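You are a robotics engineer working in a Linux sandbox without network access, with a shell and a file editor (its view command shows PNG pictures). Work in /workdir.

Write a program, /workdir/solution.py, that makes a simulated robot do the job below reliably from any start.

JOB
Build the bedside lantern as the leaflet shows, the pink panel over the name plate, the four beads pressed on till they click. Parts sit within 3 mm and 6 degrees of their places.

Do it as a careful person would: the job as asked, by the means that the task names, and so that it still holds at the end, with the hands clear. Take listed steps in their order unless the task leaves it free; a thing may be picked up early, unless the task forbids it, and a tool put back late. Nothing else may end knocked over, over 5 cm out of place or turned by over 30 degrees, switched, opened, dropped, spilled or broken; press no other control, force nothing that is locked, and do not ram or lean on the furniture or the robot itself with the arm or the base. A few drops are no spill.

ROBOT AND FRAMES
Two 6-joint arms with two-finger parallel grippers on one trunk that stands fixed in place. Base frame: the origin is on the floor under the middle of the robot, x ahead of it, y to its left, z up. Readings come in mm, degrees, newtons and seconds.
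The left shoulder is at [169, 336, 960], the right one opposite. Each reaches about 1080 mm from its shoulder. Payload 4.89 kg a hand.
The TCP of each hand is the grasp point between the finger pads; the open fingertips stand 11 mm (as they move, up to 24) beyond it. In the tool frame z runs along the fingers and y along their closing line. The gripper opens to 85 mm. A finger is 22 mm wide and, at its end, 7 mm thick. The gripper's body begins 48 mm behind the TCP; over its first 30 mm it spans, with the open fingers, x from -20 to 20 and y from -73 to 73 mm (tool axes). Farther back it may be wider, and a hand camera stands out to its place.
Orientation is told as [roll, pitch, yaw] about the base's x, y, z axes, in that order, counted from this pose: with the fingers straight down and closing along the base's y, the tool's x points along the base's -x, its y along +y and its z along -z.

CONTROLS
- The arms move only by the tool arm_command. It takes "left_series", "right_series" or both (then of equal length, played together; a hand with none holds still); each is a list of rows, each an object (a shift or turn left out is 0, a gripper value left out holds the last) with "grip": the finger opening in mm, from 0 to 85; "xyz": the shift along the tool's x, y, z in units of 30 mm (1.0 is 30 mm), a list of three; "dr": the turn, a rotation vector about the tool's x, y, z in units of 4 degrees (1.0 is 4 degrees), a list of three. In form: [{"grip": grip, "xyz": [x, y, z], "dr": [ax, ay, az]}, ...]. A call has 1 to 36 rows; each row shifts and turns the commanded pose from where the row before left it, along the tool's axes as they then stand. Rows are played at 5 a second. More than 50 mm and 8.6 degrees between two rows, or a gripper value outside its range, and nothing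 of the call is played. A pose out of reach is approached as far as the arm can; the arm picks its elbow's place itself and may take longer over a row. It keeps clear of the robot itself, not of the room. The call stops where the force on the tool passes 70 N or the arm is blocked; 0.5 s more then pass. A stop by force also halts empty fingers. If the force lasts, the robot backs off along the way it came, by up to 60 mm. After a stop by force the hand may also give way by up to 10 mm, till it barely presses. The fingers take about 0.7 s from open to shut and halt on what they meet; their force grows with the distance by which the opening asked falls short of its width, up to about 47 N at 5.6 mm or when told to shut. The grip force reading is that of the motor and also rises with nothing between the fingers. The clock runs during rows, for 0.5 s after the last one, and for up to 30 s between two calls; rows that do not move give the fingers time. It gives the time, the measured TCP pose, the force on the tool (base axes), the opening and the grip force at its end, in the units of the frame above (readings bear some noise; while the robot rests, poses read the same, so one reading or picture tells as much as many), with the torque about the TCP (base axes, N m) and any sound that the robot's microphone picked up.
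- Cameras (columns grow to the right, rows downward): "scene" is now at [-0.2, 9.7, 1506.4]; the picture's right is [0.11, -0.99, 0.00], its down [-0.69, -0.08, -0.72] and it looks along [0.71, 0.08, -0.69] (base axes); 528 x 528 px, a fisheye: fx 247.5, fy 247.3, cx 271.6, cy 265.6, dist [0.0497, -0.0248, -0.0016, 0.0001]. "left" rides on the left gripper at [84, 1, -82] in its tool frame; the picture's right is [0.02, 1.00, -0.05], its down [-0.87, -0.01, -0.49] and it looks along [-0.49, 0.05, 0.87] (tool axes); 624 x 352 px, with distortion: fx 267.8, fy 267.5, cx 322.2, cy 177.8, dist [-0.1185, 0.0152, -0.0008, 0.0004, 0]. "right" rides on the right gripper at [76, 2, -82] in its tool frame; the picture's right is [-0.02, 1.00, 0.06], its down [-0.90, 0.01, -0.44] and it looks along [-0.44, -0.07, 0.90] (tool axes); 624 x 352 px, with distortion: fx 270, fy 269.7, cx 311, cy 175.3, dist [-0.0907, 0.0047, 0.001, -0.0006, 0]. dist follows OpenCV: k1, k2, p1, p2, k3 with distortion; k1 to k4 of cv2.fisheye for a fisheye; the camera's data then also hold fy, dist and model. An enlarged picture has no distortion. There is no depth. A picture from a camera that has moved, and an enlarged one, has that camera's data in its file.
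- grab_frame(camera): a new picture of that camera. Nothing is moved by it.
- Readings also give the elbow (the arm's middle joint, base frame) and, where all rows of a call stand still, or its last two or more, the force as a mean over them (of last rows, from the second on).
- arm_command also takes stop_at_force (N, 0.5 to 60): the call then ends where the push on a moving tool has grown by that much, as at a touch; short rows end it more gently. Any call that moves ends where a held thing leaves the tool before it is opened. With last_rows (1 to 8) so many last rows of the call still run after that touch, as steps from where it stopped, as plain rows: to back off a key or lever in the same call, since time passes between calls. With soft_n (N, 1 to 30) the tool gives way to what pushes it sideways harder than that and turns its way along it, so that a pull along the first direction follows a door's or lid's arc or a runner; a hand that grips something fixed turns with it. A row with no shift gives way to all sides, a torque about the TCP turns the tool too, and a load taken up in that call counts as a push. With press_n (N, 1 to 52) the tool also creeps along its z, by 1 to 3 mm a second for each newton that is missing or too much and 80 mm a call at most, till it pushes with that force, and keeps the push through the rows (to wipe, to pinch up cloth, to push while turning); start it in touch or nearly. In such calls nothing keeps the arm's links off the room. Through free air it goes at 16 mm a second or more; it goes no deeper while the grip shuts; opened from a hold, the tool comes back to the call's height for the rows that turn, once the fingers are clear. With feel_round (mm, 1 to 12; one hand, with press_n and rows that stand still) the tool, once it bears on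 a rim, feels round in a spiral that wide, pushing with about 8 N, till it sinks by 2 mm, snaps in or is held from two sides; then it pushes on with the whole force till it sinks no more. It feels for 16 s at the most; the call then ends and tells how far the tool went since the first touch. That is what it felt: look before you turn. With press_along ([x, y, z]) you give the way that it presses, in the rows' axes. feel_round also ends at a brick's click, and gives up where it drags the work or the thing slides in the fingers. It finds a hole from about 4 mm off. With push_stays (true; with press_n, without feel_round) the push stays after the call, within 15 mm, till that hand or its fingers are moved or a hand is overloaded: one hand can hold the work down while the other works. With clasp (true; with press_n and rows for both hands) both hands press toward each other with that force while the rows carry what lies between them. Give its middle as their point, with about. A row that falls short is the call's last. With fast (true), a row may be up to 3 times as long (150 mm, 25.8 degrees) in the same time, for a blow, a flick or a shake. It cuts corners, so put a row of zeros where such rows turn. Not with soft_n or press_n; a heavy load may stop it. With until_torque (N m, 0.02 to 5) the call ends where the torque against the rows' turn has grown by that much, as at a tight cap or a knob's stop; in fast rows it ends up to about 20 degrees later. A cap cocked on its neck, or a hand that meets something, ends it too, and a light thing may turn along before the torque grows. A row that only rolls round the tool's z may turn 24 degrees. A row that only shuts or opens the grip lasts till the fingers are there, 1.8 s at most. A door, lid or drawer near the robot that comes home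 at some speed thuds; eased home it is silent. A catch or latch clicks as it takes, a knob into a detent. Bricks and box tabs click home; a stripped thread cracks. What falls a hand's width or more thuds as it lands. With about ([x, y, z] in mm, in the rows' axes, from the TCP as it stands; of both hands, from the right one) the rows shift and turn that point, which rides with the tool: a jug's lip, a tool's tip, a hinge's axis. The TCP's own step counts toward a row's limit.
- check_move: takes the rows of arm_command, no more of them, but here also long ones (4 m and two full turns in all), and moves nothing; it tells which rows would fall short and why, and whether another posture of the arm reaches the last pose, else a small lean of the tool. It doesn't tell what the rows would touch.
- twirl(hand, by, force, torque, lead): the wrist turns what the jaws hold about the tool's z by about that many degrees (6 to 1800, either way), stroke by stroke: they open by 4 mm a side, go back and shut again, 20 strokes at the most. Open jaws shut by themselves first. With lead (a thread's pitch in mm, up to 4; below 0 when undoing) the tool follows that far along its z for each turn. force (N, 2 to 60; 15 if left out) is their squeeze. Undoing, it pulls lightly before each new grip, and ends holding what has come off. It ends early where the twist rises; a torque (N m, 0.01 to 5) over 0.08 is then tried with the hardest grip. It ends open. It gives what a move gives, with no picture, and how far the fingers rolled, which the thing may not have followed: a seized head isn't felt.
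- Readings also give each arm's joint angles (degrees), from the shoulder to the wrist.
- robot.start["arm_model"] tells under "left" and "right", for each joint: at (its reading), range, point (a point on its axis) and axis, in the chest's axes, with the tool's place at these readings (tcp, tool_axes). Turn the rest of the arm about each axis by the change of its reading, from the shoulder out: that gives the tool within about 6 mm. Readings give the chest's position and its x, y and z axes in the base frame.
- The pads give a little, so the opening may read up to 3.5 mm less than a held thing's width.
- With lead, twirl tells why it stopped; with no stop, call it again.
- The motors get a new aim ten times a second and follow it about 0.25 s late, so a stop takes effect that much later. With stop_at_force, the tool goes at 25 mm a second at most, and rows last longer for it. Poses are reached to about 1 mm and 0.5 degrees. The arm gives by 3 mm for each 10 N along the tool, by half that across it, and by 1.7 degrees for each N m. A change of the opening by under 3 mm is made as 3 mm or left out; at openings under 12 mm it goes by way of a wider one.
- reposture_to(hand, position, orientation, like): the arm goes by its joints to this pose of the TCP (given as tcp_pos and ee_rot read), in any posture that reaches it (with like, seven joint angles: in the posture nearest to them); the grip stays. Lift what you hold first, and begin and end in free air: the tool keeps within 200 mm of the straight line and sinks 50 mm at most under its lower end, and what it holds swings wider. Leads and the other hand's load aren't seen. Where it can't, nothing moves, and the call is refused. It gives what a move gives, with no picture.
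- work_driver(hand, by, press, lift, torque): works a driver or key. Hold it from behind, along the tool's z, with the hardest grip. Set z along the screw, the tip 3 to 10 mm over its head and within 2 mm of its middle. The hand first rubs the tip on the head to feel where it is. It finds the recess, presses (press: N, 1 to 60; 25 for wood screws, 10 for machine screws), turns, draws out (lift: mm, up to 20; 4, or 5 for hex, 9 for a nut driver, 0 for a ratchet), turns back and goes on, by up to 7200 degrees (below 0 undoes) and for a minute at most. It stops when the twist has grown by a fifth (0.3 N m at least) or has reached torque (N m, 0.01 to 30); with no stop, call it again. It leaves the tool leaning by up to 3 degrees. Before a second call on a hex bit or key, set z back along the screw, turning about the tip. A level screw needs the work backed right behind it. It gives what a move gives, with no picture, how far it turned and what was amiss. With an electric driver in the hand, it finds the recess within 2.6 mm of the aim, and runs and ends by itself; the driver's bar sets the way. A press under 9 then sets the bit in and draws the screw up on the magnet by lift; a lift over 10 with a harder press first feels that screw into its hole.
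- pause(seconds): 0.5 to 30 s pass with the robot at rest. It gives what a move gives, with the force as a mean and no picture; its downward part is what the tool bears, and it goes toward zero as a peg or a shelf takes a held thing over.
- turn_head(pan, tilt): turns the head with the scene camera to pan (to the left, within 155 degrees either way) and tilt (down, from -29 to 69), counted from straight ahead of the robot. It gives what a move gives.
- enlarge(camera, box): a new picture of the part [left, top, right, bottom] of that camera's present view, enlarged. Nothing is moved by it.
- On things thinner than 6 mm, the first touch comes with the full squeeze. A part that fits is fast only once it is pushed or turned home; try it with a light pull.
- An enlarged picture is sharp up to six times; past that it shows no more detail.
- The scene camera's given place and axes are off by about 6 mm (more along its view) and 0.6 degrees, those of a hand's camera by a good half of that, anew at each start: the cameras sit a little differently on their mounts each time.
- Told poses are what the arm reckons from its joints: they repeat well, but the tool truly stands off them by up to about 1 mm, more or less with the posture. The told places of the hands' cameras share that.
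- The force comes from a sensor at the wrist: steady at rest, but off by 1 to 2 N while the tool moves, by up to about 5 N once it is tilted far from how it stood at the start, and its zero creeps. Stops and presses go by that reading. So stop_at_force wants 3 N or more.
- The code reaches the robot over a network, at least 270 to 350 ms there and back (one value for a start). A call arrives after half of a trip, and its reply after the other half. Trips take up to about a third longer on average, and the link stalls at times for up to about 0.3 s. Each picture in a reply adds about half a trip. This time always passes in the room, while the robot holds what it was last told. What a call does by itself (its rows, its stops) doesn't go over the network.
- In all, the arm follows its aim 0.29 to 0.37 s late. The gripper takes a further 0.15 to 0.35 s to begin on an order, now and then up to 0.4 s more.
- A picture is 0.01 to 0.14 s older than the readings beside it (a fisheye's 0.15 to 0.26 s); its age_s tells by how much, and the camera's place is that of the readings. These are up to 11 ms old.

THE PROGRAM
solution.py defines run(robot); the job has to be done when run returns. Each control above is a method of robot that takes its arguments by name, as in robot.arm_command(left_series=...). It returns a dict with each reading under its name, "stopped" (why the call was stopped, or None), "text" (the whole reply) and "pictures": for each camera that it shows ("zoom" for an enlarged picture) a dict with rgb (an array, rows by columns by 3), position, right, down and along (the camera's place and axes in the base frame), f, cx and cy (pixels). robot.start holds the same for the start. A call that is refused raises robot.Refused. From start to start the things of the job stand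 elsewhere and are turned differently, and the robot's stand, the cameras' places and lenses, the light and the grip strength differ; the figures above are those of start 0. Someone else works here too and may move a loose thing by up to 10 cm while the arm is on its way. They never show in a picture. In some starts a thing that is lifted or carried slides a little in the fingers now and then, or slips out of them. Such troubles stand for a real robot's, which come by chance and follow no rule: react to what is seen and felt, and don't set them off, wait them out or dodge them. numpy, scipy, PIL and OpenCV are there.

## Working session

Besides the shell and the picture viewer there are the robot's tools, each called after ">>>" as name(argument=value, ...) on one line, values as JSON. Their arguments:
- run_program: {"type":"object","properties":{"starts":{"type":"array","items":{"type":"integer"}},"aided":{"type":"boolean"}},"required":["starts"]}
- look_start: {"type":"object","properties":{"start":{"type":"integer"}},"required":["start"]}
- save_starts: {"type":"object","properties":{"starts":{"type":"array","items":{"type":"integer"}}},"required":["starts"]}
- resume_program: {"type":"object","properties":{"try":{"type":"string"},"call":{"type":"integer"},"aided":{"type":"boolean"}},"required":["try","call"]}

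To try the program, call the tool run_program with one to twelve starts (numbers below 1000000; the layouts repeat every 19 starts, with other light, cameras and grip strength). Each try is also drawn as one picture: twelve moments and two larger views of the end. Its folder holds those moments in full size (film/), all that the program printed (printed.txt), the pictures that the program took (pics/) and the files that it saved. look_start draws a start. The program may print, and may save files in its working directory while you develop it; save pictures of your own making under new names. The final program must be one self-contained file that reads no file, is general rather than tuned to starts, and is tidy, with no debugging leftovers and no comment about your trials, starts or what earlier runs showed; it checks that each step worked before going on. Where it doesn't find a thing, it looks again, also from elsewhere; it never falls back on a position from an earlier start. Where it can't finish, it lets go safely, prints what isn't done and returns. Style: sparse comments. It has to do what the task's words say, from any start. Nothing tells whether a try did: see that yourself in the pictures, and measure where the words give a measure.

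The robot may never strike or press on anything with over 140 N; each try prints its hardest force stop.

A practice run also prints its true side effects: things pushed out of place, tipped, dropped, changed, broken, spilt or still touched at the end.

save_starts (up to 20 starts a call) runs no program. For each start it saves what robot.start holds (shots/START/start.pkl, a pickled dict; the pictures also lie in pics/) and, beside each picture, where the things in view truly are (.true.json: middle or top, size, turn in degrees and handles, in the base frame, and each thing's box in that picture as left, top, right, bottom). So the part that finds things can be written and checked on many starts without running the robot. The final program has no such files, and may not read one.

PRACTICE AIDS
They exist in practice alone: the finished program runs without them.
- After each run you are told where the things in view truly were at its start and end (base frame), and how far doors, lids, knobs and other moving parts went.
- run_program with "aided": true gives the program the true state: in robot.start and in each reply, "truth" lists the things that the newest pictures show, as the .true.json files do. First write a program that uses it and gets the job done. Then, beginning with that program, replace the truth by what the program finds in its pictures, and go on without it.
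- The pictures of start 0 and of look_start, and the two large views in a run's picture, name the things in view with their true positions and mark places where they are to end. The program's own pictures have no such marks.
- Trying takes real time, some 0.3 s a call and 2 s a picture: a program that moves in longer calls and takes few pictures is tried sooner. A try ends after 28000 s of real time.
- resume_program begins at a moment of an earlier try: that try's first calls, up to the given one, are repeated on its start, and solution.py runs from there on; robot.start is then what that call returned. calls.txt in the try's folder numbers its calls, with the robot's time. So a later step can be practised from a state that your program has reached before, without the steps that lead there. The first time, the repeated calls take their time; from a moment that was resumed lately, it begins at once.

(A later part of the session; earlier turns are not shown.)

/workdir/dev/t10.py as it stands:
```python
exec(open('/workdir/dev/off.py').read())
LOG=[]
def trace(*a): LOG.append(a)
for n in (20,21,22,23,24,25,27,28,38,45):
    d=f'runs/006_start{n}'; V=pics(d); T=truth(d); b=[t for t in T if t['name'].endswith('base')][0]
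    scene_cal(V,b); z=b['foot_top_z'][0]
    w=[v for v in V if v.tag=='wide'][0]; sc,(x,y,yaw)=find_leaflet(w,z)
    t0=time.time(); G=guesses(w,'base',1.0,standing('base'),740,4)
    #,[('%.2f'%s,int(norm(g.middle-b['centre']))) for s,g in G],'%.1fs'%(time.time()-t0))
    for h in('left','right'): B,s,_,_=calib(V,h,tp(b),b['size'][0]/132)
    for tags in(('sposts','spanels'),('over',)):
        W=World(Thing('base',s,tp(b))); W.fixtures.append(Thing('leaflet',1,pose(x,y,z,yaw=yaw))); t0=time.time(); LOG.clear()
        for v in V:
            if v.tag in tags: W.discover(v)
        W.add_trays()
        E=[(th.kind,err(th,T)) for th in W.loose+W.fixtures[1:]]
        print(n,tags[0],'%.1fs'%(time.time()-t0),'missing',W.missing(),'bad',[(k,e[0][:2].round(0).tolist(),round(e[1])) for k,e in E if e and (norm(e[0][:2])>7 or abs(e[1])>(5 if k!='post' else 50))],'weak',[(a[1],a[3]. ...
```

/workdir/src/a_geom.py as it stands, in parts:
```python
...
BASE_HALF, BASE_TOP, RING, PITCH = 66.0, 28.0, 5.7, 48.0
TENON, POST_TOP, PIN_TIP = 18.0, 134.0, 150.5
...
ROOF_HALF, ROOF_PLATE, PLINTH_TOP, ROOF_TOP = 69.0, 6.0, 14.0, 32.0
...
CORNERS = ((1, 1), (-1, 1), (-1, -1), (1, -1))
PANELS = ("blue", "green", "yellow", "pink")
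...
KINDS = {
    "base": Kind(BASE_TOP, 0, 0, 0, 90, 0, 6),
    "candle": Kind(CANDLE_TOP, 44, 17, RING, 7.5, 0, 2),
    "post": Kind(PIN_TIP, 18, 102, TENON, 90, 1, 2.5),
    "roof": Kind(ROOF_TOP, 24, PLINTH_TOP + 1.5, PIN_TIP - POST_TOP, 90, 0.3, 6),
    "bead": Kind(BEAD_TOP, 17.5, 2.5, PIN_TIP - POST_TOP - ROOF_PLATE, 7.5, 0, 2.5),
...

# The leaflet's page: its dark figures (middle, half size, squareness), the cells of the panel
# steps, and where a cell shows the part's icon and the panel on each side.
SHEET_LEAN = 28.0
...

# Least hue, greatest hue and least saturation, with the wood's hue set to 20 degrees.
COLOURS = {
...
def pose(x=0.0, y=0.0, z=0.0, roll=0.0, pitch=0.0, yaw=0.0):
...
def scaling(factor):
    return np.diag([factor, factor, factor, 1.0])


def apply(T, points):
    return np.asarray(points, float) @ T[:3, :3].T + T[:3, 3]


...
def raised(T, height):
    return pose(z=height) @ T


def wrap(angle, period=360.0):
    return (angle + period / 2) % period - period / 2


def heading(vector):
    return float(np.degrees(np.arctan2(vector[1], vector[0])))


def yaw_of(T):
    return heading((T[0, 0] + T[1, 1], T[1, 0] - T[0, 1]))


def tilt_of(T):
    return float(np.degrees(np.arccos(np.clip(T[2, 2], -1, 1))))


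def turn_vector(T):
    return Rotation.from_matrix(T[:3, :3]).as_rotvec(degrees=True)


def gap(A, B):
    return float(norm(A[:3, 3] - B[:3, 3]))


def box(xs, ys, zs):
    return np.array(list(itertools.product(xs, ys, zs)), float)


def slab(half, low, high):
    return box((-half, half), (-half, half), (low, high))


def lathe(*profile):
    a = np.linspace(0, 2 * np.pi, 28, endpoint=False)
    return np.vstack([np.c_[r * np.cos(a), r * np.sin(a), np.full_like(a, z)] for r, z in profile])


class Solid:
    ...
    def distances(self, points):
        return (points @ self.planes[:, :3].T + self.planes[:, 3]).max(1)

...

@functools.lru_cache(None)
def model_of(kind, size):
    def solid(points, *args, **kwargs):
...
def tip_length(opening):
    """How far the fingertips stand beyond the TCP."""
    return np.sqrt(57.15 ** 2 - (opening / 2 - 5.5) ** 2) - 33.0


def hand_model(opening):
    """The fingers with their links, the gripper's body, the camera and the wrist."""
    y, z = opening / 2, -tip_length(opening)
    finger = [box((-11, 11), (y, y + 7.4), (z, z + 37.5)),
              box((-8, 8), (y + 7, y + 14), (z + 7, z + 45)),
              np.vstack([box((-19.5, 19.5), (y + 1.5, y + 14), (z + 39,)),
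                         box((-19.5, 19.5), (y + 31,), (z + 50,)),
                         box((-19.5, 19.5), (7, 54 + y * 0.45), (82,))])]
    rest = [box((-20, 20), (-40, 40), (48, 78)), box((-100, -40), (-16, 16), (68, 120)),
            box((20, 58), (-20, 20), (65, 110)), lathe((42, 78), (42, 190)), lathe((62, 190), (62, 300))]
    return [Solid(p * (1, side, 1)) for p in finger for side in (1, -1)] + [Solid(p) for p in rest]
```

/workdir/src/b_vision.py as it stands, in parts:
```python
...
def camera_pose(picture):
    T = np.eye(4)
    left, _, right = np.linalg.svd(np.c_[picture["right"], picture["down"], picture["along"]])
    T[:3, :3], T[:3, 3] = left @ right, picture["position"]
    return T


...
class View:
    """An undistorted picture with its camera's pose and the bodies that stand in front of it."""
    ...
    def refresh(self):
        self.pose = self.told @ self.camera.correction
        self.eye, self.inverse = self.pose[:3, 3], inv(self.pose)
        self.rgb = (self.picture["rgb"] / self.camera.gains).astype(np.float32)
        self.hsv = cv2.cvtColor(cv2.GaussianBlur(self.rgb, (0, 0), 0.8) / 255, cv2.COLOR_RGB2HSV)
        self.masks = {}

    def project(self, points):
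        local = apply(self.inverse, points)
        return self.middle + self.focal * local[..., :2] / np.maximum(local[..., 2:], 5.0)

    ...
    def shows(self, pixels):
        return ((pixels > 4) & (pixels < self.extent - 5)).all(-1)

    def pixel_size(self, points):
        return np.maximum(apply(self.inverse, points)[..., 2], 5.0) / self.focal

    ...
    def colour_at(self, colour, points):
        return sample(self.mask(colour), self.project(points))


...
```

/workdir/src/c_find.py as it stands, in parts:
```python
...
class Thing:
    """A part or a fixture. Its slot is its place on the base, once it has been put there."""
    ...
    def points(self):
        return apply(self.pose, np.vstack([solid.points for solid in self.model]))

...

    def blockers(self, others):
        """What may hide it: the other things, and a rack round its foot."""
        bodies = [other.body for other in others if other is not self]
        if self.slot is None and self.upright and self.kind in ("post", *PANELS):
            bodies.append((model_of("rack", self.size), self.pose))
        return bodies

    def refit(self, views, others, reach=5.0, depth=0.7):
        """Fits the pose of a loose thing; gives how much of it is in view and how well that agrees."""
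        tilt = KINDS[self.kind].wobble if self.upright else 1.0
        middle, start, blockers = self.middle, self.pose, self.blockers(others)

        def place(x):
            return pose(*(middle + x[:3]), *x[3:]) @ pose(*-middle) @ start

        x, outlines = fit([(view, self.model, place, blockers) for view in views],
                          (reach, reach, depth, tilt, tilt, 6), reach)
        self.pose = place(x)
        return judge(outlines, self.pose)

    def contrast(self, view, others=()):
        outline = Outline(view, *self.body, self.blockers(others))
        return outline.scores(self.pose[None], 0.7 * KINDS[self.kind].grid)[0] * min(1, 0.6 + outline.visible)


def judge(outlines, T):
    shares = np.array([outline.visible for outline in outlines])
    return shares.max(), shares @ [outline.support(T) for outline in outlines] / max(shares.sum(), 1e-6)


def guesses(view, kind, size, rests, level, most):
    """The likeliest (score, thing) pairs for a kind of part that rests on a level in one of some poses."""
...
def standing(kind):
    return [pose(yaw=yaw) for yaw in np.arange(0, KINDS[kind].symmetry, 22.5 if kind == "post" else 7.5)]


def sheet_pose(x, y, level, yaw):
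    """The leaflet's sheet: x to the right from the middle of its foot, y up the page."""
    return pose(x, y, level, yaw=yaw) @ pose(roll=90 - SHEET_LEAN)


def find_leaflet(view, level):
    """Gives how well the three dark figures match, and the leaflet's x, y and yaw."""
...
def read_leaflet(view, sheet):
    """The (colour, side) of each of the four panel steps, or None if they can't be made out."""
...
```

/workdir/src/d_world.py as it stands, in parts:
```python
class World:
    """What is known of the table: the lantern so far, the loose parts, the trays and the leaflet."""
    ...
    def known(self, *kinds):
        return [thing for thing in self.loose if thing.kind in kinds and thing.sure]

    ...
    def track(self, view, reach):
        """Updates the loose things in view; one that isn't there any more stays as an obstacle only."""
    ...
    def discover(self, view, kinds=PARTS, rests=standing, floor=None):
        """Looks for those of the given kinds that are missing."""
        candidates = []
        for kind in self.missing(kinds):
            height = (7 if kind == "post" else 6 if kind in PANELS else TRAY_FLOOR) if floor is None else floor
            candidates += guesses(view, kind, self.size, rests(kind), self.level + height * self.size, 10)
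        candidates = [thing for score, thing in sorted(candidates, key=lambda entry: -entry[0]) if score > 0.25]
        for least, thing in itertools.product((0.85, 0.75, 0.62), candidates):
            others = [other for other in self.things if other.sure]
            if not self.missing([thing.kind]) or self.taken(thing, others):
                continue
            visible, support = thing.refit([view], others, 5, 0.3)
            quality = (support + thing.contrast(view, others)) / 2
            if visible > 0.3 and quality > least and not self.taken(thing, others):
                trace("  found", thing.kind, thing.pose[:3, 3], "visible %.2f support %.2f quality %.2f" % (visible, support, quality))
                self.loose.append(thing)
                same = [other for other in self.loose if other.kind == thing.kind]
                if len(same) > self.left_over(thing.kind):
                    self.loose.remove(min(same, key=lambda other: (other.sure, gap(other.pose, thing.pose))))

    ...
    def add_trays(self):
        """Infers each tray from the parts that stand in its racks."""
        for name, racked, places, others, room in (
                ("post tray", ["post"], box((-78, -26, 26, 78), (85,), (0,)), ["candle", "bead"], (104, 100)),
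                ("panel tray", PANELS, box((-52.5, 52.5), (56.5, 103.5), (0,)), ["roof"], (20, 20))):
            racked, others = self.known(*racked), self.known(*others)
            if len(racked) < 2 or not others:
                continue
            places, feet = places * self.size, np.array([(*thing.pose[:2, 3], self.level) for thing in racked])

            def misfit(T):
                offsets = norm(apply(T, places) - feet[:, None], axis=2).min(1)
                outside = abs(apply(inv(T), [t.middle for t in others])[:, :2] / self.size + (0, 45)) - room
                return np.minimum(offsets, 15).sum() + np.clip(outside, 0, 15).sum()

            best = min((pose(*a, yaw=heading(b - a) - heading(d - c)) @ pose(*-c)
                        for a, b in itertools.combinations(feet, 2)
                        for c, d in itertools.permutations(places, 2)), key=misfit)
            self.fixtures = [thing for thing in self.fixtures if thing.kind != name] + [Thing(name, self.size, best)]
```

```bash
cd /workdir && python3 - <<'E'
s=open('src/c_find.py').read()
s=s.replace('''        return outline.scores(self.pose[None], 0.7 * KINDS[self.kind].grid)[0] * min(1, 0.6 + outline.visible)''','''        depth = max(0.6 * KINDS[self.kind].grid, 2.2 * view.pixel_size(self.middle))
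        return outline.scores(self.pose[None], depth)[0] * min(1, 0.6 + outline.visible)''')
s=s.replace('''        tilt = KINDS[self.kind].wobble if self.upright else 1.0
''','''        tilt = KINDS[self.kind].wobble if self.upright else 1.0
        turn = 0 if self.upright and self.kind in ("bead", "candle") else 6
''').replace("(reach, reach, depth, tilt, tilt, 6)","(reach, reach, depth, tilt, tilt, turn)")
s=s.replace('''    def blockers(self''','''    def around(self, margin):
        return (self.points[:, None] + slab(margin, 0, 0)).reshape(-1, 3)

    def blockers(self''')
open('src/c_find.py','w').write(s)
s=open('src/d_world.py').read()
s=s.replace("(0.85, 0.75, 0.62)","(0.85, 0.76, 0.67)")
s=s.replace('''            self.fixtures = [thing for thing in self.fixtures if thing.kind != name] + [Thing(name, self.size, best)]
''','''            self.fixtures = [thing for thing in self.fixtures if thing.kind != name] + [Thing(name, self.size, best)]
            for thing, foot in zip(racked, feet):
                if thing.kind == "post" and norm(apply(best, places) - foot, axis=1).min() < 8:
                    thing.pose = pose(*thing.pose[:3, 3], yaw=yaw_of(best))

    def cloud(self, but=None):
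        return np.vstack([thing.cloud for thing in self.things if thing is not but])

    def sight_lantern(self, view, reach=3.0):
        """Fits the base and the play of the parts on it; gives how much of each is in view and agrees."""
        parts, start = [self.base, *self.fitted], self.base.pose
        spread = np.concatenate([(2, 2, 0.4, 0, 0, 1.5), *(PLAY[part.kind] for part in self.fitted)])

        def placer(index):
            if index == 0:
                return lambda x: start @ pose(*x[:6])
            return lambda x: start @ pose(*x[:6]) @ parts[index].slot @ pose(*x[6 * index:6 * index + 6])

        others = [thing for thing in [*self.things, self.held] if thing]
        items = [(view, part.model, placer(i), part.blockers(others)) for i, part in enumerate(parts)]
        x, outlines = fit(items, spread, reach)
        for part, item in zip(parts, items):
            part.pose = item[2](x)
        trace("  lantern", x[:6], [(p.kind, "%.2f/%.2f" % judge([o], p.pose)) for p, o in zip(parts, outlines) if o.visible > 0.1])
        return {part: judge([outline], part.pose) for part, outline in zip(parts, outlines)}

    def mouth(self, slot):
        """A slot's pose as the tops of the posts round it now stand."""
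        T = self.base.pose @ slot
        top = (0, 0, (POST_TOP + 6) * self.size)
        posts = [part for part in self.fitted
                 if part.kind == "post" and norm((part.slot - slot)[:2, 3]) < 1.5 * PITCH * self.size]
        if not posts:
            return T
        meant = apply(inv(slot), [apply(post.slot, top) for post in posts])[:, :2] @ (1, 1j)
        actual = apply(inv(T), [apply(post.pose, top) for post in posts])[:, :2] @ (1, 1j)
        turn = np.angle(actual @ meant.conj(), deg=True) if len(posts) > 1 else 0.0
        return T @ pose(actual.mean().real, actual.mean().imag, yaw=turn)


def clearance(bodies, cloud):
    least = 40.0
    for model, T in bodies:
        local = apply(inv(T), cloud)
        for solid in model:
            near = local[abs(local - solid.centre).max(1) < solid.radius + 40]
            if solid.normal is None and len(near):
                least = min(least, solid.distances(near).min())
    return least
''')
open('src/d_world.py','w').write(s)
s=open('src/a_geom.py').read()
s=s.replace('''
# The leaflet's page''','''
# How far a fitted part may sit off its place: x, y, z, roll, pitch, yaw.
PLAY = {"candle": (0.7, 0.7, 0, 0, 0, 0), "post": (0, 0, 0, 1, 1, 1), "roof": (1.5, 1.5, 0, 0, 0, 1.5),
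        "bead": (1.5, 1.5, 0, 0, 0, 0), **dict.fromkeys(PANELS, (0, 0.7, 0, 0.7, 0, 0))}

# The leaflet's page''')
open('src/a_geom.py','w').write(s)
E
cat > src/e_robot.py <<'E'


# The robot

class Setback(Exception):
    """An attempt went wrong and may be made again."""


class Camera:
    def __init__(self, robot, name):
        self.robot, self.name, self.lens = robot, name, robot.start["pictures"][name]
        self.correction, self.gains, self.hue_shift = np.eye(4), np.ones(3), 0.0

    def frame(self, told, points, blockers=()):
        """An enlarged picture that just holds the points."""
        lens, local = self.lens, apply(inv(told @ self.correction), points)
        slopes = local[:, :2] / np.maximum(local[:, 2:], 5.0)
        radius = norm(slopes, axis=1, keepdims=True) + 1e-9
        bent = np.arctan(radius) if lens.get("model") == "fisheye" else np.minimum(radius, 1.6)
        bent = bent * (1 + lens["dist"][0] * bent ** 2 + lens["dist"][1] * bent ** 4)
        extent = np.array(lens["rgb"].shape[1::-1])
        pixels = np.clip((lens["cx"], lens["cy"]) + lens["f"] * slopes * bent / radius, 0, extent)
        half = extent / 2 * np.clip((np.ptp(pixels, axis=0) / extent).max(), 0.18, 1)
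        middle = np.clip((pixels.min(0) + pixels.max(0)) / 2, half, extent - half)
        corners = np.round([*(middle - half), *(middle + half)]).astype(int).tolist()
        return View(self.robot.enlarge(camera=self.name, box=corners)["pictures"]["zoom"], self, blockers)

    def balance(self, view):
        """Takes out the colour cast by the picture's near-grey parts and its wood."""
        pixels, gains = view.picture["rgb"][::4, ::4].reshape(-1, 3) + 1.0, np.ones(3)
        for tolerance in (0.35, 0.2, 0.15):
            even = pixels / gains
            grey = pixels[(np.ptp(even, axis=1) < tolerance * even.max(1)) & (abs(pixels.max(1) - 155) < 90)]
            if len(grey):
                gains = np.median(grey / grey.mean(1, keepdims=True), 0)
        self.gains = gains / TABLE_TINT
        view.refresh()
        hue, saturation, value = view.hsv.reshape(-1, 3).T
        wood = hue[(hue < 34) & (saturation > 0.3) & (saturation < 0.6) & (value > 0.15)]
        self.hue_shift = float(np.median(wood)) - 20 if len(wood) else 0.0


class Head:
    def __init__(self, robot):
        self.robot, self.camera = robot, Camera(robot, "scene")
        self.told = camera_pose(self.camera.lens)

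    def turn(self, pan, tilt):
        self.robot.turn_head(pan=pan, tilt=tilt)
        self.told = camera_pose(self.robot.grab_frame(camera="scene")["pictures"]["scene"])

    def look(self, points):
        return self.camera.frame(self.told, points)


class Arm:
    REACH, ROLL = 808.0, 170.0

    def __init__(self, robot, name):
        self.robot, self.name, self.camera = robot, name, Camera(robot, name)
        self.side = 1 if name == "left" else -1
        self.root = np.array([60.0, 420.0 * self.side, 960.0])
        self.home = pose(400, 560 * self.side, 1110, yaw=30 * self.side)
        self.least_opening, self.clicks = None, 0
        self.read(robot.start)
        self.mount = inv(self.pose) @ camera_pose(self.camera.lens)

    def read(self, reply):
        self.pose = pose(*reply[self.name + "_tcp_pos"], *reply[self.name + "_ee_rot"])
        self.opening, self.force = reply[self.name + "_opening"], np.array(reply[self.name + "_ft_force"])

    def look(self, points):
        return self.camera.frame(self.pose @ self.mount, points, [(hand_model(self.opening)[:7], self.pose)])

    def posture(self, hand):
        """The arm's stretch, the heading of its plane and its wrist's roll for a pose of the hand."""
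        wrist = apply(hand, (0, 0, 242)) - self.root
        radius = np.sqrt(max(wrist[:2] @ wrist[:2] - 134 ** 2, 1))
        azimuth = heading(wrist) + self.side * heading((radius, 134))
        x, y, z = (pose(yaw=-azimuth) @ hand)[:3, :3].T
        out = np.array([z[2], 0, -z[0]]) / np.hypot(z[0], z[2])
        return norm((radius, 0, wrist[2]) - 100 * out), azimuth, heading((out @ x, -out @ y))

    def reaches(self, *hands):
        return all(200 < stretch < self.REACH and abs(roll) < self.ROLL
                   for stretch, _, roll in map(self.posture, hands))

    def nearest(self, hand):
        """A pose to look from, drawn in and turned as far as the arm needs."""
        for _ in range(6):
            stretch, azimuth, roll = self.posture(hand)
            pull = apply(pose(yaw=azimuth), (np.clip(stretch, 210, self.REACH - 2) - stretch, 0, 0))
            hand = pose(*pull) @ hand @ pose(yaw=np.clip(roll, 2 - self.ROLL, self.ROLL - 2) - roll)
        return hand

    def coordinates(self, hand):
        _, azimuth, roll = self.posture(hand)
        yaw = azimuth + roll + wrap(yaw_of(hand) - azimuth - roll)
        return np.r_[hand[:3, 3], turn_vector(hand @ pose(yaw=-yaw)), yaw]

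    def line(self, start, end, step):
        """Poses along a straight line, turning the way that the wrist's range allows."""
        first = self.coordinates(start)
        change = self.coordinates(end) - first
        count = int(max(norm(change[:3]) / step, norm(change[3:]) / 8.2)) + 1
        poses = []
        for q in first + change * np.arange(1, count + 1)[:, None] / count:
            T = pose(*q[:3], yaw=q[6])
            T[:3, :3] = Rotation.from_rotvec(q[3:6], degrees=True).as_matrix() @ T[:3, :3]
            poses.append(T)
        return poses

    def play(self, rows, **options):
        """Plays rows; tells whether they ran to their end."""
        for first in range(0, len(rows), 36):
            reply = self.robot.arm_command(**{self.name + "_series": rows[first:first + 36]}, **options)
            self.read(reply)
            self.clicks += "click" in reply["text"].lower()
            if self.least_opening is not None and self.opening < self.least_opening:
                self.least_opening = None
                raise Setback("the part slipped out of the fingers")
            if reply["stopped"]:
                return False
        return True

    def follow(self, poses, grip=None, **options):
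        rows, flip = [], np.array([-1, 1, -1])
        for before, after in zip([self.pose, *poses], [*poses, poses[-1]]):
            change = inv(before) @ after
            rows.append({"xyz": (flip * change[:3, 3] / 30).tolist(), "dr": (flip * turn_vector(change) / 4).tolist()})
        if grip is not None:
            rows[0]["grip"] = float(grip)
        return self.play(rows, **options)

    def move(self, *goals, step=45.0, grip=None):
        poses = []
        for start, goal in zip([self.pose, *goals], goals):
            poses += self.line(start, goal, step) + [goal]
        if not self.follow(poses, grip):
            raise Setback("the arm was stopped on its way")

    def feel(self, goal, force, step=5.0):
        """Moves until the push has grown by the force; tells whether it did."""
        return not self.follow(self.line(self.pose, goal, step), stop_at_force=force)

    def grip(self, opening):
        self.least_opening = None
        self.play([{"grip": float(opening)}, {}])
E
cat > src/f_build.py <<'E'


# The job

Plan = collections.namedtuple("Plan", "cost arm thing spin grasp slot")


def lowest(model, T):
    return min(apply(T, solid.points)[:, 2].min() for solid in model)


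def backed(hand, distance):
    """The hand drawn up between its own jaws."""
    up = np.array([0, 0, 1.0]) - hand[:3, 1] * hand[2, 1]
    return pose(*(up * distance)) @ hand


class Builder:
    def __init__(self, robot):
        self.robot, self.head = robot, Head(robot)
        self.arms = [Arm(robot, "left"), Arm(robot, "right")]
        self.world, self.active = None, None
        self.steps = []

    # Moving about

    def bodies(self, arm, hand, opening):
        held = self.world.held
        return [(hand_model(opening), hand)] + ([(held.model, hand @ self.in_hand)] if held else [])

    def travel(self, arm, goal, opening=None):
        """Goes up, across and down, as low as leaves good room; the other arm makes way first."""
        if self.active not in (None, arm):
            self.travel(self.active, self.active.home)
        self.active = None if goal is arm.home else arm
        cloud = self.world.cloud()
        load = self.bodies(arm, np.eye(4), max(arm.opening, opening or 0))
        routes = []
        for height in np.arange(min(arm.pose[2, 3], goal[2, 3]), self.world.level + 480, 20):
            start, end = (arm.nearest(raised(T, height - T[2, 3])) if height > T[2, 3] + 1 else T
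                          for T in (arm.pose, goal))
            room = min(clearance([(model, T @ offset) for model, offset in load], cloud)
                       for T in [start, *arm.line(start, end, 25)])
            routes.append((room - height / 100, start, end))
            if room > min(25, 3 + 0.25 * gap(start, end) + 0.4 * norm(turn_vector(inv(start) @ end))):
                routes = routes[-1:]
                break
        _, start, end = max(routes, key=lambda route: route[0])
        if opening is not None and gap(start, arm.pose) > 1 and abs(opening - arm.opening) > 3:
            arm.move(start)
        arm.move(*[T for T in (start, end) if gap(T, arm.pose) > 1 and T is not goal], goal, grip=opening)
        if gap(arm.pose, goal) > 1.5:
            arm.move(goal)

    def park(self):
        if self.active:
            self.travel(self.active, self.active.home)

    # Getting ready

    def find_base(self):
        wide = self.head.look(box((420, 1250), (-560, 560), (TABLE_GUESS,)))
        self.head.camera.balance(wide)
        level = self.world.level if self.world else TABLE_GUESS
        found = [entry for size in (0.88, 0.96, 1.04, 1.12)
                 for entry in guesses(wide, "base", size, standing("base"), level, 3)]
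        for _, base in sorted(found, key=lambda entry: -entry[0])[:6]:
            view = self.head.look(base.around(90))
            self.head.camera.balance(view)

            def place(x):
                return base.pose @ pose(*x[:2], yaw=x[2]) @ scaling(1 + x[3])

            x, (outline,) = fit([(view, base.model, place, ())], (8, 8, 5, 0.08), 8)
            trace("base", base.pose[:3, 3], base.size, x, outline.support(place(x)), outline.support(place(x), 1))
            if outline.support(place(x)) > 0.55 and outline.support(place(x), 1) > 0.4:
                return Thing("base", base.size * (1 + x[3]), base.pose @ pose(*x[:2], yaw=x[2])), view
        raise Setback("the base can't be found")

    def adjust(self, views, mount, base, reach):
        """Fits how the views' camera sits and the base's pose and size, within the given spreads."""
        camera = views[0].camera
        for pieces, distance in ((1, reach), (None, 3)):
            old = self.world.base

            def placer(view):
                return lambda x: (view.pose @ inv(pose(*x[:6])) @ view.inverse
                                  @ old.pose @ pose(*x[6:9], yaw=x[9]) @ scaling(1 + x[10]))

            items = [(view, old.model[:pieces], placer(view), ()) for view in views]
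            x, outlines = fit(items, (*mount, *base), distance)
            supports = [outline.support(item[2](x)) for outline, item in zip(outlines, items) if outline.visible > 0.3]
            camera.correction = camera.correction @ pose(*x[:6])
            self.world.base = Thing("base", old.size * (1 + x[10]), old.pose @ pose(*x[6:9], yaw=x[9]))
            for view in views:
                view.refresh()
        trace("adjust", camera.name, camera.correction[:3, 3], turn_vector(camera.correction), self.world.base.pose[:3, 3], "%.4f" % self.world.size, np.array(supports))
        if min(supports, default=0) < 0.55:
            raise Setback("the base isn't where it was seen")

    def touch_base(self, arm):
        """Sets the shut fingers down inside the ring; gives how much higher the base is than thought."""
        top = apply(self.world.base.pose, (0, 0, BASE_TOP * self.world.size))
        outward = arm.posture(pose(*top))[1]
        hands = [pose(*top, pitch=-lean, yaw=outward) @ pose(z=tip_length(0)) for lean in range(0, 36, 5)]
        hand = next((hand for hand in hands if arm.reaches(raised(hand, -15), raised(hand, 30))), None)
        if hand is None:
            raise Setback("the base is out of reach")
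        self.travel(arm, raised(hand, 18), 0)
        if not arm.feel(raised(hand, -15), 4, 3):
            raise Setback("the base wasn't felt")
        return lowest(hand_model(0), arm.pose) - top[2]

    def measure_base(self, arm):
        """Looks at the base from all round and touches it, which also shows how the hand's camera sits."""
        world = self.world
        sides = sorted((pose(yaw=yaw) for yaw in (0, 90, 180, 270)),
                       key=lambda side: arm.posture(world.base.pose @ side)[2])
        views = []
        for side in sides:
            self.travel(arm, arm.nearest(world.base.pose @ side @ pose(-60, 0, 245)), 0)
            views.append(arm.look(world.base.around(45)))
        arm.camera.balance(views[0])
        for view in views:
            view.refresh()
        self.adjust(views, (3, 3, 0, 0.3, 0.3, 0.4), (20, 20, 20, 3, 0.05), 35)
        rise = self.touch_base(arm)
        trace("rise", rise)
        world.base.pose = raised(world.base.pose, rise)
        arm.camera.correction = inv(views[0].told) @ raised(views[0].pose, rise)
        for view in views:
            view.refresh()
        arm.move(raised(arm.pose, 40))
        for side in reversed(sides):
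            hand = world.base.pose @ side @ pose(z=95)
            if gap(arm.nearest(hand), hand) < 5:
                arm.move(arm.nearest(hand))
                views.append(arm.look(world.base.around(3)))
        self.adjust(views, (3, 3, 1, 0.4, 0.4, 0.4), (2, 2, 0, 1, 0.02), 3)
        return views

    def plate_side(self, views):
        """Turns the base's frame so that the name plate faces its -y."""
        base, scores = self.world.base, {}
        patch = box(np.linspace(-15, 15, 9), (-BASE_HALF - 0.6,), (12, 14, 16)) * base.size
        for yaw, view in itertools.product((0, 90, 180, 270), views):
            T = base.pose @ pose(yaw=yaw)
            sight = apply(inv(T), view.eye) - patch.mean(0)
            if -sight[1] > 0.12 * norm(sight) and view.shows(view.project(apply(T, patch))).all():
                scores.setdefault(yaw, []).append(view.colour_at("wax", apply(T, patch)).mean())
        ranked = sorted((np.mean(scores.get(yaw, 0.45)), yaw) for yaw in (0, 90, 180, 270))
        trace("plate", ranked)
        if ranked[-1][0] - ranked[-2][0] < 0.25:
            raise Setback("the name plate can't be made out")
        base.pose = base.pose @ pose(yaw=ranked[-1][1])

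    def survey(self):
        """With the head's camera: the leaflet, the parts and their trays."""
        world = self.world
        view = self.head.look(box((520, 1300), (-620, 620), (world.level, world.level + 100)))
        for _ in range(2):
            score, (x, y, yaw) = find_leaflet(view, world.level)
            leaflet = Thing("leaflet", 1.0, pose(x, y, world.level, yaw=yaw))
            last, view = view, None if _ else self.head.look(leaflet.around(25))
        self.panels = read_leaflet(last, sheet_pose(x, y, world.level, yaw))
        if score < 0.5 or not self.panels:
            raise Setback("the leaflet can't be read")
        world.fixtures, world.loose = [leaflet], []
        for side in (1, -1):
            area = box((-190, 170), (110 * side, 480 * side), (0, 130))
            world.discover(self.head.look(area + world.base.pose[:3, 3]))
        world.add_trays()

    def better_place(self):
        """The shift that brings the base within easy reach of both arms, staying between the trays."""
        world = self.world
        middle = world.base.pose[:3, 3]

        def strain(shift):
            return sum(max(0, norm((middle + shift - arm.root)[:2]) - 805) for arm in self.arms)

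        if strain(0) < 12:
            return np.zeros(3)
        cloud = world.cloud(world.base)
        stock = np.vstack([thing.points for thing in world.things])
        edges = ConvexHull(stock[:, :2]).equations
        best = (strain(0), np.zeros(3))
        for shift in box(np.arange(-220, 1, 10), np.arange(-120, 121, 10), (0,)):
            cost = strain(shift) + 0.2 * norm(shift)
            inside = (edges @ (*(middle + shift)[:2], 1)).max() < 0 and (middle + shift)[0] > stock[:, 0].min() + 50
            if inside and cost < best[0]:
                room = min(clearance([(world.base.model[:1], pose(*(shift * share)) @ world.base.pose)], cloud)
                           for share in (0.25, 0.5, 0.75, 1))
                best = min(best, (cost + 4 * max(0, 15 - room), shift), key=lambda entry: entry[0])
        return best[1]

    def slide_base(self, arm, shift):
        self.touch_base(arm)
        arm.move(raised(arm.pose, 1))
        slack = 11 * shift / norm(shift)
        start = arm.pose
        arm.feel(pose(*(shift + slack)) @ start, 15)
        self.world.base.pose = pose(*((arm.pose - start)[:2, 3] - slack[:2])) @ self.world.base.pose
        arm.move(pose(*(-slack / 2)) @ arm.pose, raised(pose(*(-slack / 2)) @ arm.pose, 40))

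    def get_ready(self):
        base, seen = self.find_base()
        self.world = world = World(base)
        self.survey()
        first, second = sorted(self.arms, key=lambda arm: norm(base.pose[:3, 3] - arm.root))
        views = self.measure_base(first)
        self.park()
        self.adjust([seen], (5, 5, 8, 0.6, 0.6, 0.3), (0, 0, 0, 0, 0), 35)
        self.survey()
        shift = self.better_place()
        trace("shift", shift)
        if shift.any():
            self.slide_base(first, shift)
            views = []
        self.plate_side(views + self.measure_base(second))
        size = world.size
        corners = [pose(x * PITCH * size, y * PITCH * size) for x, y in CORNERS]
        roof = (BASE_TOP - TENON + POST_TOP) * size
        self.steps = [("candle", pose(z=BASE_TOP * size)),
                      *(("post", raised(corner, (BASE_TOP - TENON) * size)) for corner in corners),
                      *((colour, pose(yaw=side) @ pose(0, -PITCH * size, BASE_TOP * size)) for colour, side in self.panels),
                      ("roof", pose(z=roof)),
                      *(("bead", raised(corner, roof + ROOF_PLATE * size)) for corner in corners)]

    # Fetching

    def overlook(self, spot, turn=0.0, half=150.0):
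        """A view down on a part of the table by the nearer hand."""
        arm = min(self.arms, key=lambda arm: norm(spot[:2] - arm.root[:2]) - 60 * (arm is self.active))
        area = pose(*spot[:2], self.world.level)
        self.travel(arm, arm.nearest(area @ pose(yaw=arm.posture(area)[1] + turn) @ pose(-30, 0, 310)), 85)
        return arm.look(apply(area, lathe((half, 0), (0.8 * half, 120))))

    def search(self, kind):
        world = self.world
        mates = ("roof", *PANELS) if kind in ("roof", *PANELS) else ("candle", "post", "bead")
        name = "panel tray" if "roof" in mates else "post tray"
        spots = [thing.pose[:3, 3] for thing in world.fixtures if thing.kind == name]
        spots += [thing.middle for thing in world.loose if thing.kind in mates][:1]
        spots += list(box((-110, 110), (0, 300, -300), (0,)) + world.base.pose[:3, 3])
        for spot, turn in itertools.product(spots, (0, 90, -90)):
            view = self.overlook(spot, turn)
            world.track(view, 10)
            world.discover(view)
            if not any(part.kind in mates for part in world.fitted):
                world.add_trays()
            if world.known(kind):
                return
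        raise Setback("it can't be found")

    def opening_for(self, kind):
        return KINDS[kind].width * self.world.size + (10 if kind == "bead" else 18)

    def headroom(self, thing, hand):
        """How far the hand has to rise from a grip till its fingertips are over the thing."""
        return thing.points[:, 2].max() + 10 - lowest(hand_model(0)[:2], hand)

    def hover(self, kind, hand):
        """Where the hand waits before it sets a part in, so that its camera sees the part and the place."""
        aside = {"candle": (25, 0, 35), "post": (25, 0, 55), "roof": (45, 0, 35), "bead": (8, 0, 26)}
        x, y, z = np.multiply(aside.get(kind, (0, 13, 142)), self.world.size)
        outward = np.sign(apply(inv(hand), self.world.base.pose[:3, 3])[1] * -1)
        return pose(*apply(pose(yaw=yaw_of(hand)), (x, y * outward, z))) @ hand

    def plan(self, kind, slot):
        """The best hand, part and grip, with the slot turned as that hand should take it."""
        world, spec, plans = self.world, KINDS[kind], []
        fingers, spins = hand_model(self.opening_for(kind)), np.arange(0, 360, max(spec.symmetry, 15))
        whole = world.cloud()

        def cost(arm, hand, higher, cloud):
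            if not arm.reaches(hand, higher):
                return np.inf
            room = clearance([(fingers, hand)], cloud[norm(cloud[:, :2] - hand[:2, 3], axis=1) < 250])
            stretch, _, roll = arm.posture(higher)
            return (40 * np.clip(1 - room / 12, 0, 2) ** 2 + 200 * (room < 0.5) + abs(roll) / 40
                    + max(0, stretch - 770) / 4)

        def facing(hand):
            outward = -apply(inv(hand), world.base.pose[:3, 3])[0]
            return {"post": 12 * (outward < 0)}.get(kind, 0)

        for lean, shift, higher in ((0, 0, 0), (0, 4, 0), (0, -4, 0), (0, 0, 5), (-12, 2, 0), (12, -2, 0), (-24, 4, 0), (24, -4, 0)):
            handicap = abs(lean) + 3 * abs(shift) + 6 * higher
            if plans and min(plan.cost for plan in plans) < 60 + handicap * (lean != 0) * 3:
                break
            tips = spec.tips * world.size + higher + 11 * abs(np.sin(np.radians(lean)))
            grasp = pose(shift, 0, tips, pitch=lean) @ pose(z=tip_length(spec.width * world.size))
            for arm in self.arms:
                hands = [world.base.pose @ slot @ pose(yaw=spin) @ grasp for spin in spins]
                setting, turn = min((cost(arm, hand, self.hover(kind, hand), whole) + facing(hand), spin)
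                                    for hand, spin in zip(hands, spins))
                for thing in world.known(kind) if setting < np.inf else ():
                    cloud = world.cloud(thing)
                    hands = [thing.pose @ pose(yaw=spin) @ grasp for spin in spins]
                    taking, spin = min((cost(arm, hand, raised(hand, self.headroom(thing, hand)), cloud), spin)
                                       for hand, spin in zip(hands, spins))
                    away = norm(thing.middle - arm.root) / 15
                    if taking < np.inf:
                        plans.append(Plan(handicap + setting + taking + away - 35, arm, thing, pose(yaw=spin), grasp, slot @ pose(yaw=turn)))
        if not plans:
            raise Setback("it is out of reach")
        return min(plans, key=lambda plan: plan.cost)

    def fetch(self, kind, slot):
        """Takes up a part of that kind; gives the plan that was followed."""
        world = self.world
        if not world.known(kind):
            self.search(kind)
        plan = self.plan(kind, slot)
        _, arm, thing, spin, grasp, _ = plan
        hand, opening = thing.pose @ spin @ grasp, self.opening_for(kind)
        trace("fetch", kind, arm.name, "cost %.0f" % plan.cost, thing.pose[:3, 3], "yaw %.0f lean %.0f" % (yaw_of(hand), tilt_of(hand)))
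        headroom = self.headroom(thing, hand)
        self.travel(arm, arm.nearest(raised(hand @ pose(y=22), headroom + 70)), opening)
        views = [arm.look(thing.around(50))]
        world.track(views[0], 8)
        world.discover(views[0])
        if not thing.sure or thing not in world.loose:
            raise Setback("it isn't where it was seen")
        self.travel(arm, backed(thing.pose @ spin @ grasp, headroom))
        views.append(arm.look(thing.around(12)))
        thing.refit(views, world.things, 4, 2)
        _, support = thing.refit(views[1:], world.things, 1, 0)
        trace("  seen", thing.pose[:3, 3], turn_vector(thing.pose @ pose(yaw=-yaw_of(thing.pose))), "%.2f" % support, check=thing)
        hand = thing.pose @ spin @ grasp
        if support < 0.45:
            thing.sure = False
            raise Setback("it isn't where it was seen")
        if gap(arm.pose, backed(hand, headroom)) > 1.5:
            arm.move(backed(hand, headroom))
        if arm.feel(hand, 5):
            arm.move(backed(hand, headroom))
            raise Setback("the fingers met something")
        arm.grip(0)
        width = KINDS[kind].width * world.size
        if not max(width - 4, 1.2) < arm.opening < width + 2:
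            arm.grip(opening)
            arm.move(backed(hand, headroom))
            thing.sure = False
            raise Setback("the grip missed")
        x, _, z = (inv(arm.pose) @ thing.pose)[:3, 3]
        self.in_hand = inv(grasp)
        self.in_hand[:3, 3] = x, 0, z
        world.loose.remove(thing)
        world.held, arm.least_opening = thing, arm.opening / 2
        arm.move(backed(arm.pose, 30), step=15)
        return plan

    # Fitting

    def sight_held(self, arm, view):
        """Fits how the part sits between the fingers."""
        thing, pivot = self.world.held, pose(z=-10)
        start = self.in_hand

        def place(x):
            return arm.pose @ pivot @ pose(*x) @ inv(pivot) @ start

        turn = 1.5 if thing.kind == "roof" else 0.2
        x, outlines = fit([(view, thing.model, place, ())], (2, 0.4, 2, 0.2, 2, turn), 5)
        thing.pose = place(x)
        self.in_hand = inv(arm.pose) @ thing.pose
        trace("  held", x, "%.2f/%.2f" % judge(outlines, thing.pose), check=thing)

    def insert(self, arm, slot):
        """One try at setting the held part into its slot; tells whether it went home."""
        world, thing = self.world, self.world.held
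        entry = KINDS[thing.kind].entry * world.size
        self.travel(arm, self.hover(thing.kind, world.base.pose @ slot @ inv(self.in_hand)))
        thing.pose = arm.pose @ self.in_hand
        half = {"bead": 12, "post": 35}.get(thing.kind, 55) * world.size
        view = arm.look(np.vstack([thing.around(4), apply(world.base.pose @ slot, slab(half, entry, entry))]))
        self.sight_held(arm, view)
        world.sight_lantern(view)
        mouth = world.mouth(slot) @ inv(self.in_hand)
        home = mouth if thing.kind == "bead" else world.base.pose @ slot @ inv(self.in_hand)
        trace("  mouth", (inv(home) @ mouth)[:3, 3], "%.1f" % yaw_of(inv(home) @ mouth), check=world.base)
        arm.move(raised(mouth, max(arm.pose[2, 3] - mouth[2, 3] - 5, entry + 8)), raised(mouth, entry + 4), step=15)
        stopped = arm.feel(raised(mouth, max(entry - 6, -2)), 5, 2)
        if not stopped and entry > 20:
            stopped = arm.feel(raised(home, 4), 8)
        if not stopped:
            stopped = arm.feel(raised(home, -3), 5, 2)
        short = arm.pose[2, 3] - home[2, 3]
        trace("  inserted", stopped, "short %.1f" % short, arm.force)
        if thing.kind == "bead" and short < entry - 2:
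            clicks = arm.clicks
            arm.feel(raised(home, -20), 52, 2)
            short = arm.pose[2, 3] - home[2, 3]
            trace("  pressed", arm.clicks - clicks, "short %.1f" % short, arm.force)
        if short < 2.5:
            return True
        arm.move(raised(arm.pose, entry + 8 - short), step=15)
        return False

    def mount(self, kind, slot):
        world = self.world
        plan = self.fetch(kind, slot)
        arm, thing = plan.arm, plan.thing
        if not any(self.insert(arm, plan.slot) for _ in range(3)):
            raise RuntimeError("it doesn't go in")
        arm.grip(self.opening_for(kind))
        thing.slot, thing.pose = slot, world.base.pose @ slot
        world.held = None
        world.fitted.append(thing)
        arm.move(raised(arm.pose, self.headroom(thing, arm.pose) + 30))
        world.sight_lantern(arm.look(thing.around(40)))
        trace("  placed", (inv(world.base.pose @ slot) @ thing.pose)[:3, 3], "tilt %.1f" % tilt_of(thing.pose), check=thing)

    def build(self):
        for arm in self.arms:
            arm.move(arm.home)
        self.head.turn(0, 45)
        self.get_ready()
        while self.steps:
            kind, slot = self.steps[0]
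            if kind in ("candle", self.panels[0][0]):
                self.search(kind)
            for _ in range(4):
                try:
                    self.mount(kind, slot)
                    break
                except Setback as setback:
                    trace("SETBACK", setback)
                    self.world.held = None
            else:
                break
            self.steps.pop(0)
        self.park()


def run(robot):
    Builder(robot).build()
E
cat > dev/z_dev.py <<'E'


import pickle, time, traceback
np.set_printoptions(precision=2, suppress=True, linewidth=200, legacy='1.25')
LOG = []; STATE = dict(clock=0, truth=[]); SUMMARY = []
class Rec:
    def __init__(s, r): s.r = r; s.start = r.start; s.Refused = r.Refused; LOG.append(dict(call='start', args={}, out=_slim(r.start)))
    def __getattr__(s, n):
        def f(**k):
            o = getattr(s.r, n)(**k)
            LOG.append(dict(call=n, args=k, out=_slim(o)))
            if 'clock' in o: STATE['clock'] = o['clock']
            if o.get('pictures'): STATE['truth'] = o.get('truth', [])
            if n == 'arm_command':
                extra = [l[:150] for l in o['text'].split('\n') if l.strip() and not l.startswith(('left', 'right', 'clock', 'chest', 'head'))]
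                if extra: trace('    says', extra)
            return o
        return f
def _slim(o): return {a: (b if a != 'pictures' else {c: {x: y for x, y in p.items() if x != 'rgb'} for c, p in b.items()}) for a, b in o.items()}
def trace(*a, check=None):
    if check is not None:
        c = [t for t in STATE['truth'] if 'size' in t and (t['name'].split()[0] if t['name'].endswith('panel') else t['name'].split()[-1]) == check.kind]
        if c:
            m = check.middle + (0, 0, 2.85 * check.size * (check.kind == 'base'))
            t = min(c, key=lambda t: norm(t['centre'] - m)); a += ('| err', m - t['centre'], 'tilt', t['tilt'])
    if str(a[0]).isupper(): SUMMARY.append('%d %s' % (len(LOG) - 1, ' '.join(map(str, a))[:110]))
    print(len(LOG) - 1, '%.0fs' % STATE['clock'], *a)
_run = run
def run(robot):
    try: _run(Rec(robot))
    except Exception as e: print(traceback.format_exc()); SUMMARY.append('CRASH %r' % e)
    finally:
        pickle.dump(LOG, open('log.pkl', 'wb')); print(' ' * 2500); print('; '.join(SUMMARY)[:600], 'cpu %.0f' % time.process_time())
E
cat > build.sh <<'E'
#!/bin/bash
cd /workdir
if [ "$1" = final ]; then cat src/[a-y]_*.py | grep -v '^\s*trace(' > solution.py; else cat src/[a-y]_*.py dev/z_dev.py > solution.py; fi
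python3 -m py_compile solution.py && wc -l solution.py
E
chmod +x build.sh
python3 - <<'E'
s=open('src/a_geom.py').read()
s=s.replace('''# Least hue''','''# A usual table's height, only to aim the first looks; the true height is felt.
TABLE_GUESS = 740.0
TABLE_TINT = (1.025, 1.02, 0.955)

# Least hue''').replace("def hand_model","@functools.lru_cache(None)\ndef hand_model")
open('src/a_geom.py','w').write(s)
E
./build.sh; python3 dev/t10.py | cut -c1-150; head -c 700 runs/005_start4/calls.txt; grep -m3 -i "stop" runs/005_start4/printed.txt | cut -c1-300
```

```text
1342 solution.py
20 sposts 1.5s missing ['blue', 'bead'] bad [('panel tray', [4.0, 11.0], -6)] weak []
20 over 2.7s missing ['blue'] bad [('green', [10.0, -5.0], 8), ('panel tray', [-3.0, 10.0], -5)] weak []
21 sposts 2.0s missing ['blue', 'pink'] bad [] weak []
21 over 2.0s missing [] bad [] weak []
22 sposts 1.8s missing ['blue', 'bead'] bad [] weak [('bead', '0.73'), ('bead', '0.74'), ('bead', '0.69')]
22 over 2.5s missing [] bad [('green', [3.0, 3.0], 9)] weak [('green', '0.73')]
23 sposts 2.3s missing ['blue', 'yellow'] bad [] weak [('bead', '0.69')]
23 over 1.9s missing ['post'] bad [] weak [('post', '0.74'), ('post', '0.73')]
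24 sposts 2.1s missing ['blue', 'green'] bad [] weak [('bead', '0.74')]
24 over 1.6s missing [] bad [] weak [('post', '0.70'), ('post', '0.70')]
25 sposts 1.3s missing ['yellow', 'pink', 'bead'] bad [] weak [('bead', '0.68'), ('bead', '0.73'), ('bead', '0.71')]
25 over 2.5s missing [] bad [] weak []
27 sposts 1.6s missing ['green', 'yellow'] bad [] weak [('bead', '0.71'), ('bead', '0.70')]
27 over 2.4s missing [] bad [] weak []
28 sposts 2.0s missing ['blue', 'pink'] bad [] weak [('bead', '0.68')]
28 over 2.3s missing [] bad [] weak [('pink', '0.71')]
38 sposts 1.9s missing ['candle', 'yellow', 'pink', 'roof', 'bead'] bad [] weak []
38 over 1.4s missing ['bead'] bad [] weak [('bead', '0.68')]
45 sposts 1.3s missing ['bead'] bad [] weak [('bead', '0.71'), ('bead', '0.73')]
45 over 1.4s missing [] bad [] weak [('bead', '0.74')]
1 2.9 s arm_command
2 4.7 s arm_command
3 7.2 s arm_command
4 9.0 s arm_command
5 11.2 s arm_command
6 13.7 s arm_command
7 16.4 s arm_command
8 18.8 s arm_command
9 19.1 s enlarge
10 22.8 s arm_command
11 24.8 s arm_command
12 27.3 s arm_command
13 30.3 s arm_command
14 32.7 s arm_command
15 34.6 s arm_command
16 36.8 s arm_command
17 39.3 s arm_command
18 41.8 s arm_command
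19 44.2 s arm_command
20 44.6 s enlarge
21 48.0 s arm_command
22 49.9 s arm_command
23 52.3 s arm_command
24 55.2 s arm_command
25 57.6 s arm_command
26 59.5 s arm_command
27 61.8 s arm_command
28 64.2 s arm_command
29 67.5 s arm_command
30 70.0 s arm_command
31 70.3 s enlarge
32 73.4 s arm_command
33 75.1 s arm_command21 INS to [757.6, -103.2, 865.9] r [757.9, -102.9, 871.3] [0.0, -0.1, -18.2] F [0.7, -0.1, 0.9] op 17.7 ['stopped in row 12 (right hand): the force on the tool change']
32 INS to [697.8, 16.3, 865.9] r [698.3, 16.1, 874.6] [-0.1, -0.1, -18.1] F [0.6, 0.7, 1.4] op 17.7 ['stopped in row 10 (right hand): the force on the tool change']
43 INS to [667.9, -73.4, 865.9] r [668.8, -73.7, 871.2] [0.0, -0.1, -18.2] F [1.5, 0.4, 0.8] op 17.7 ['stopped in row 12 (right hand): the force on the tool change']
```

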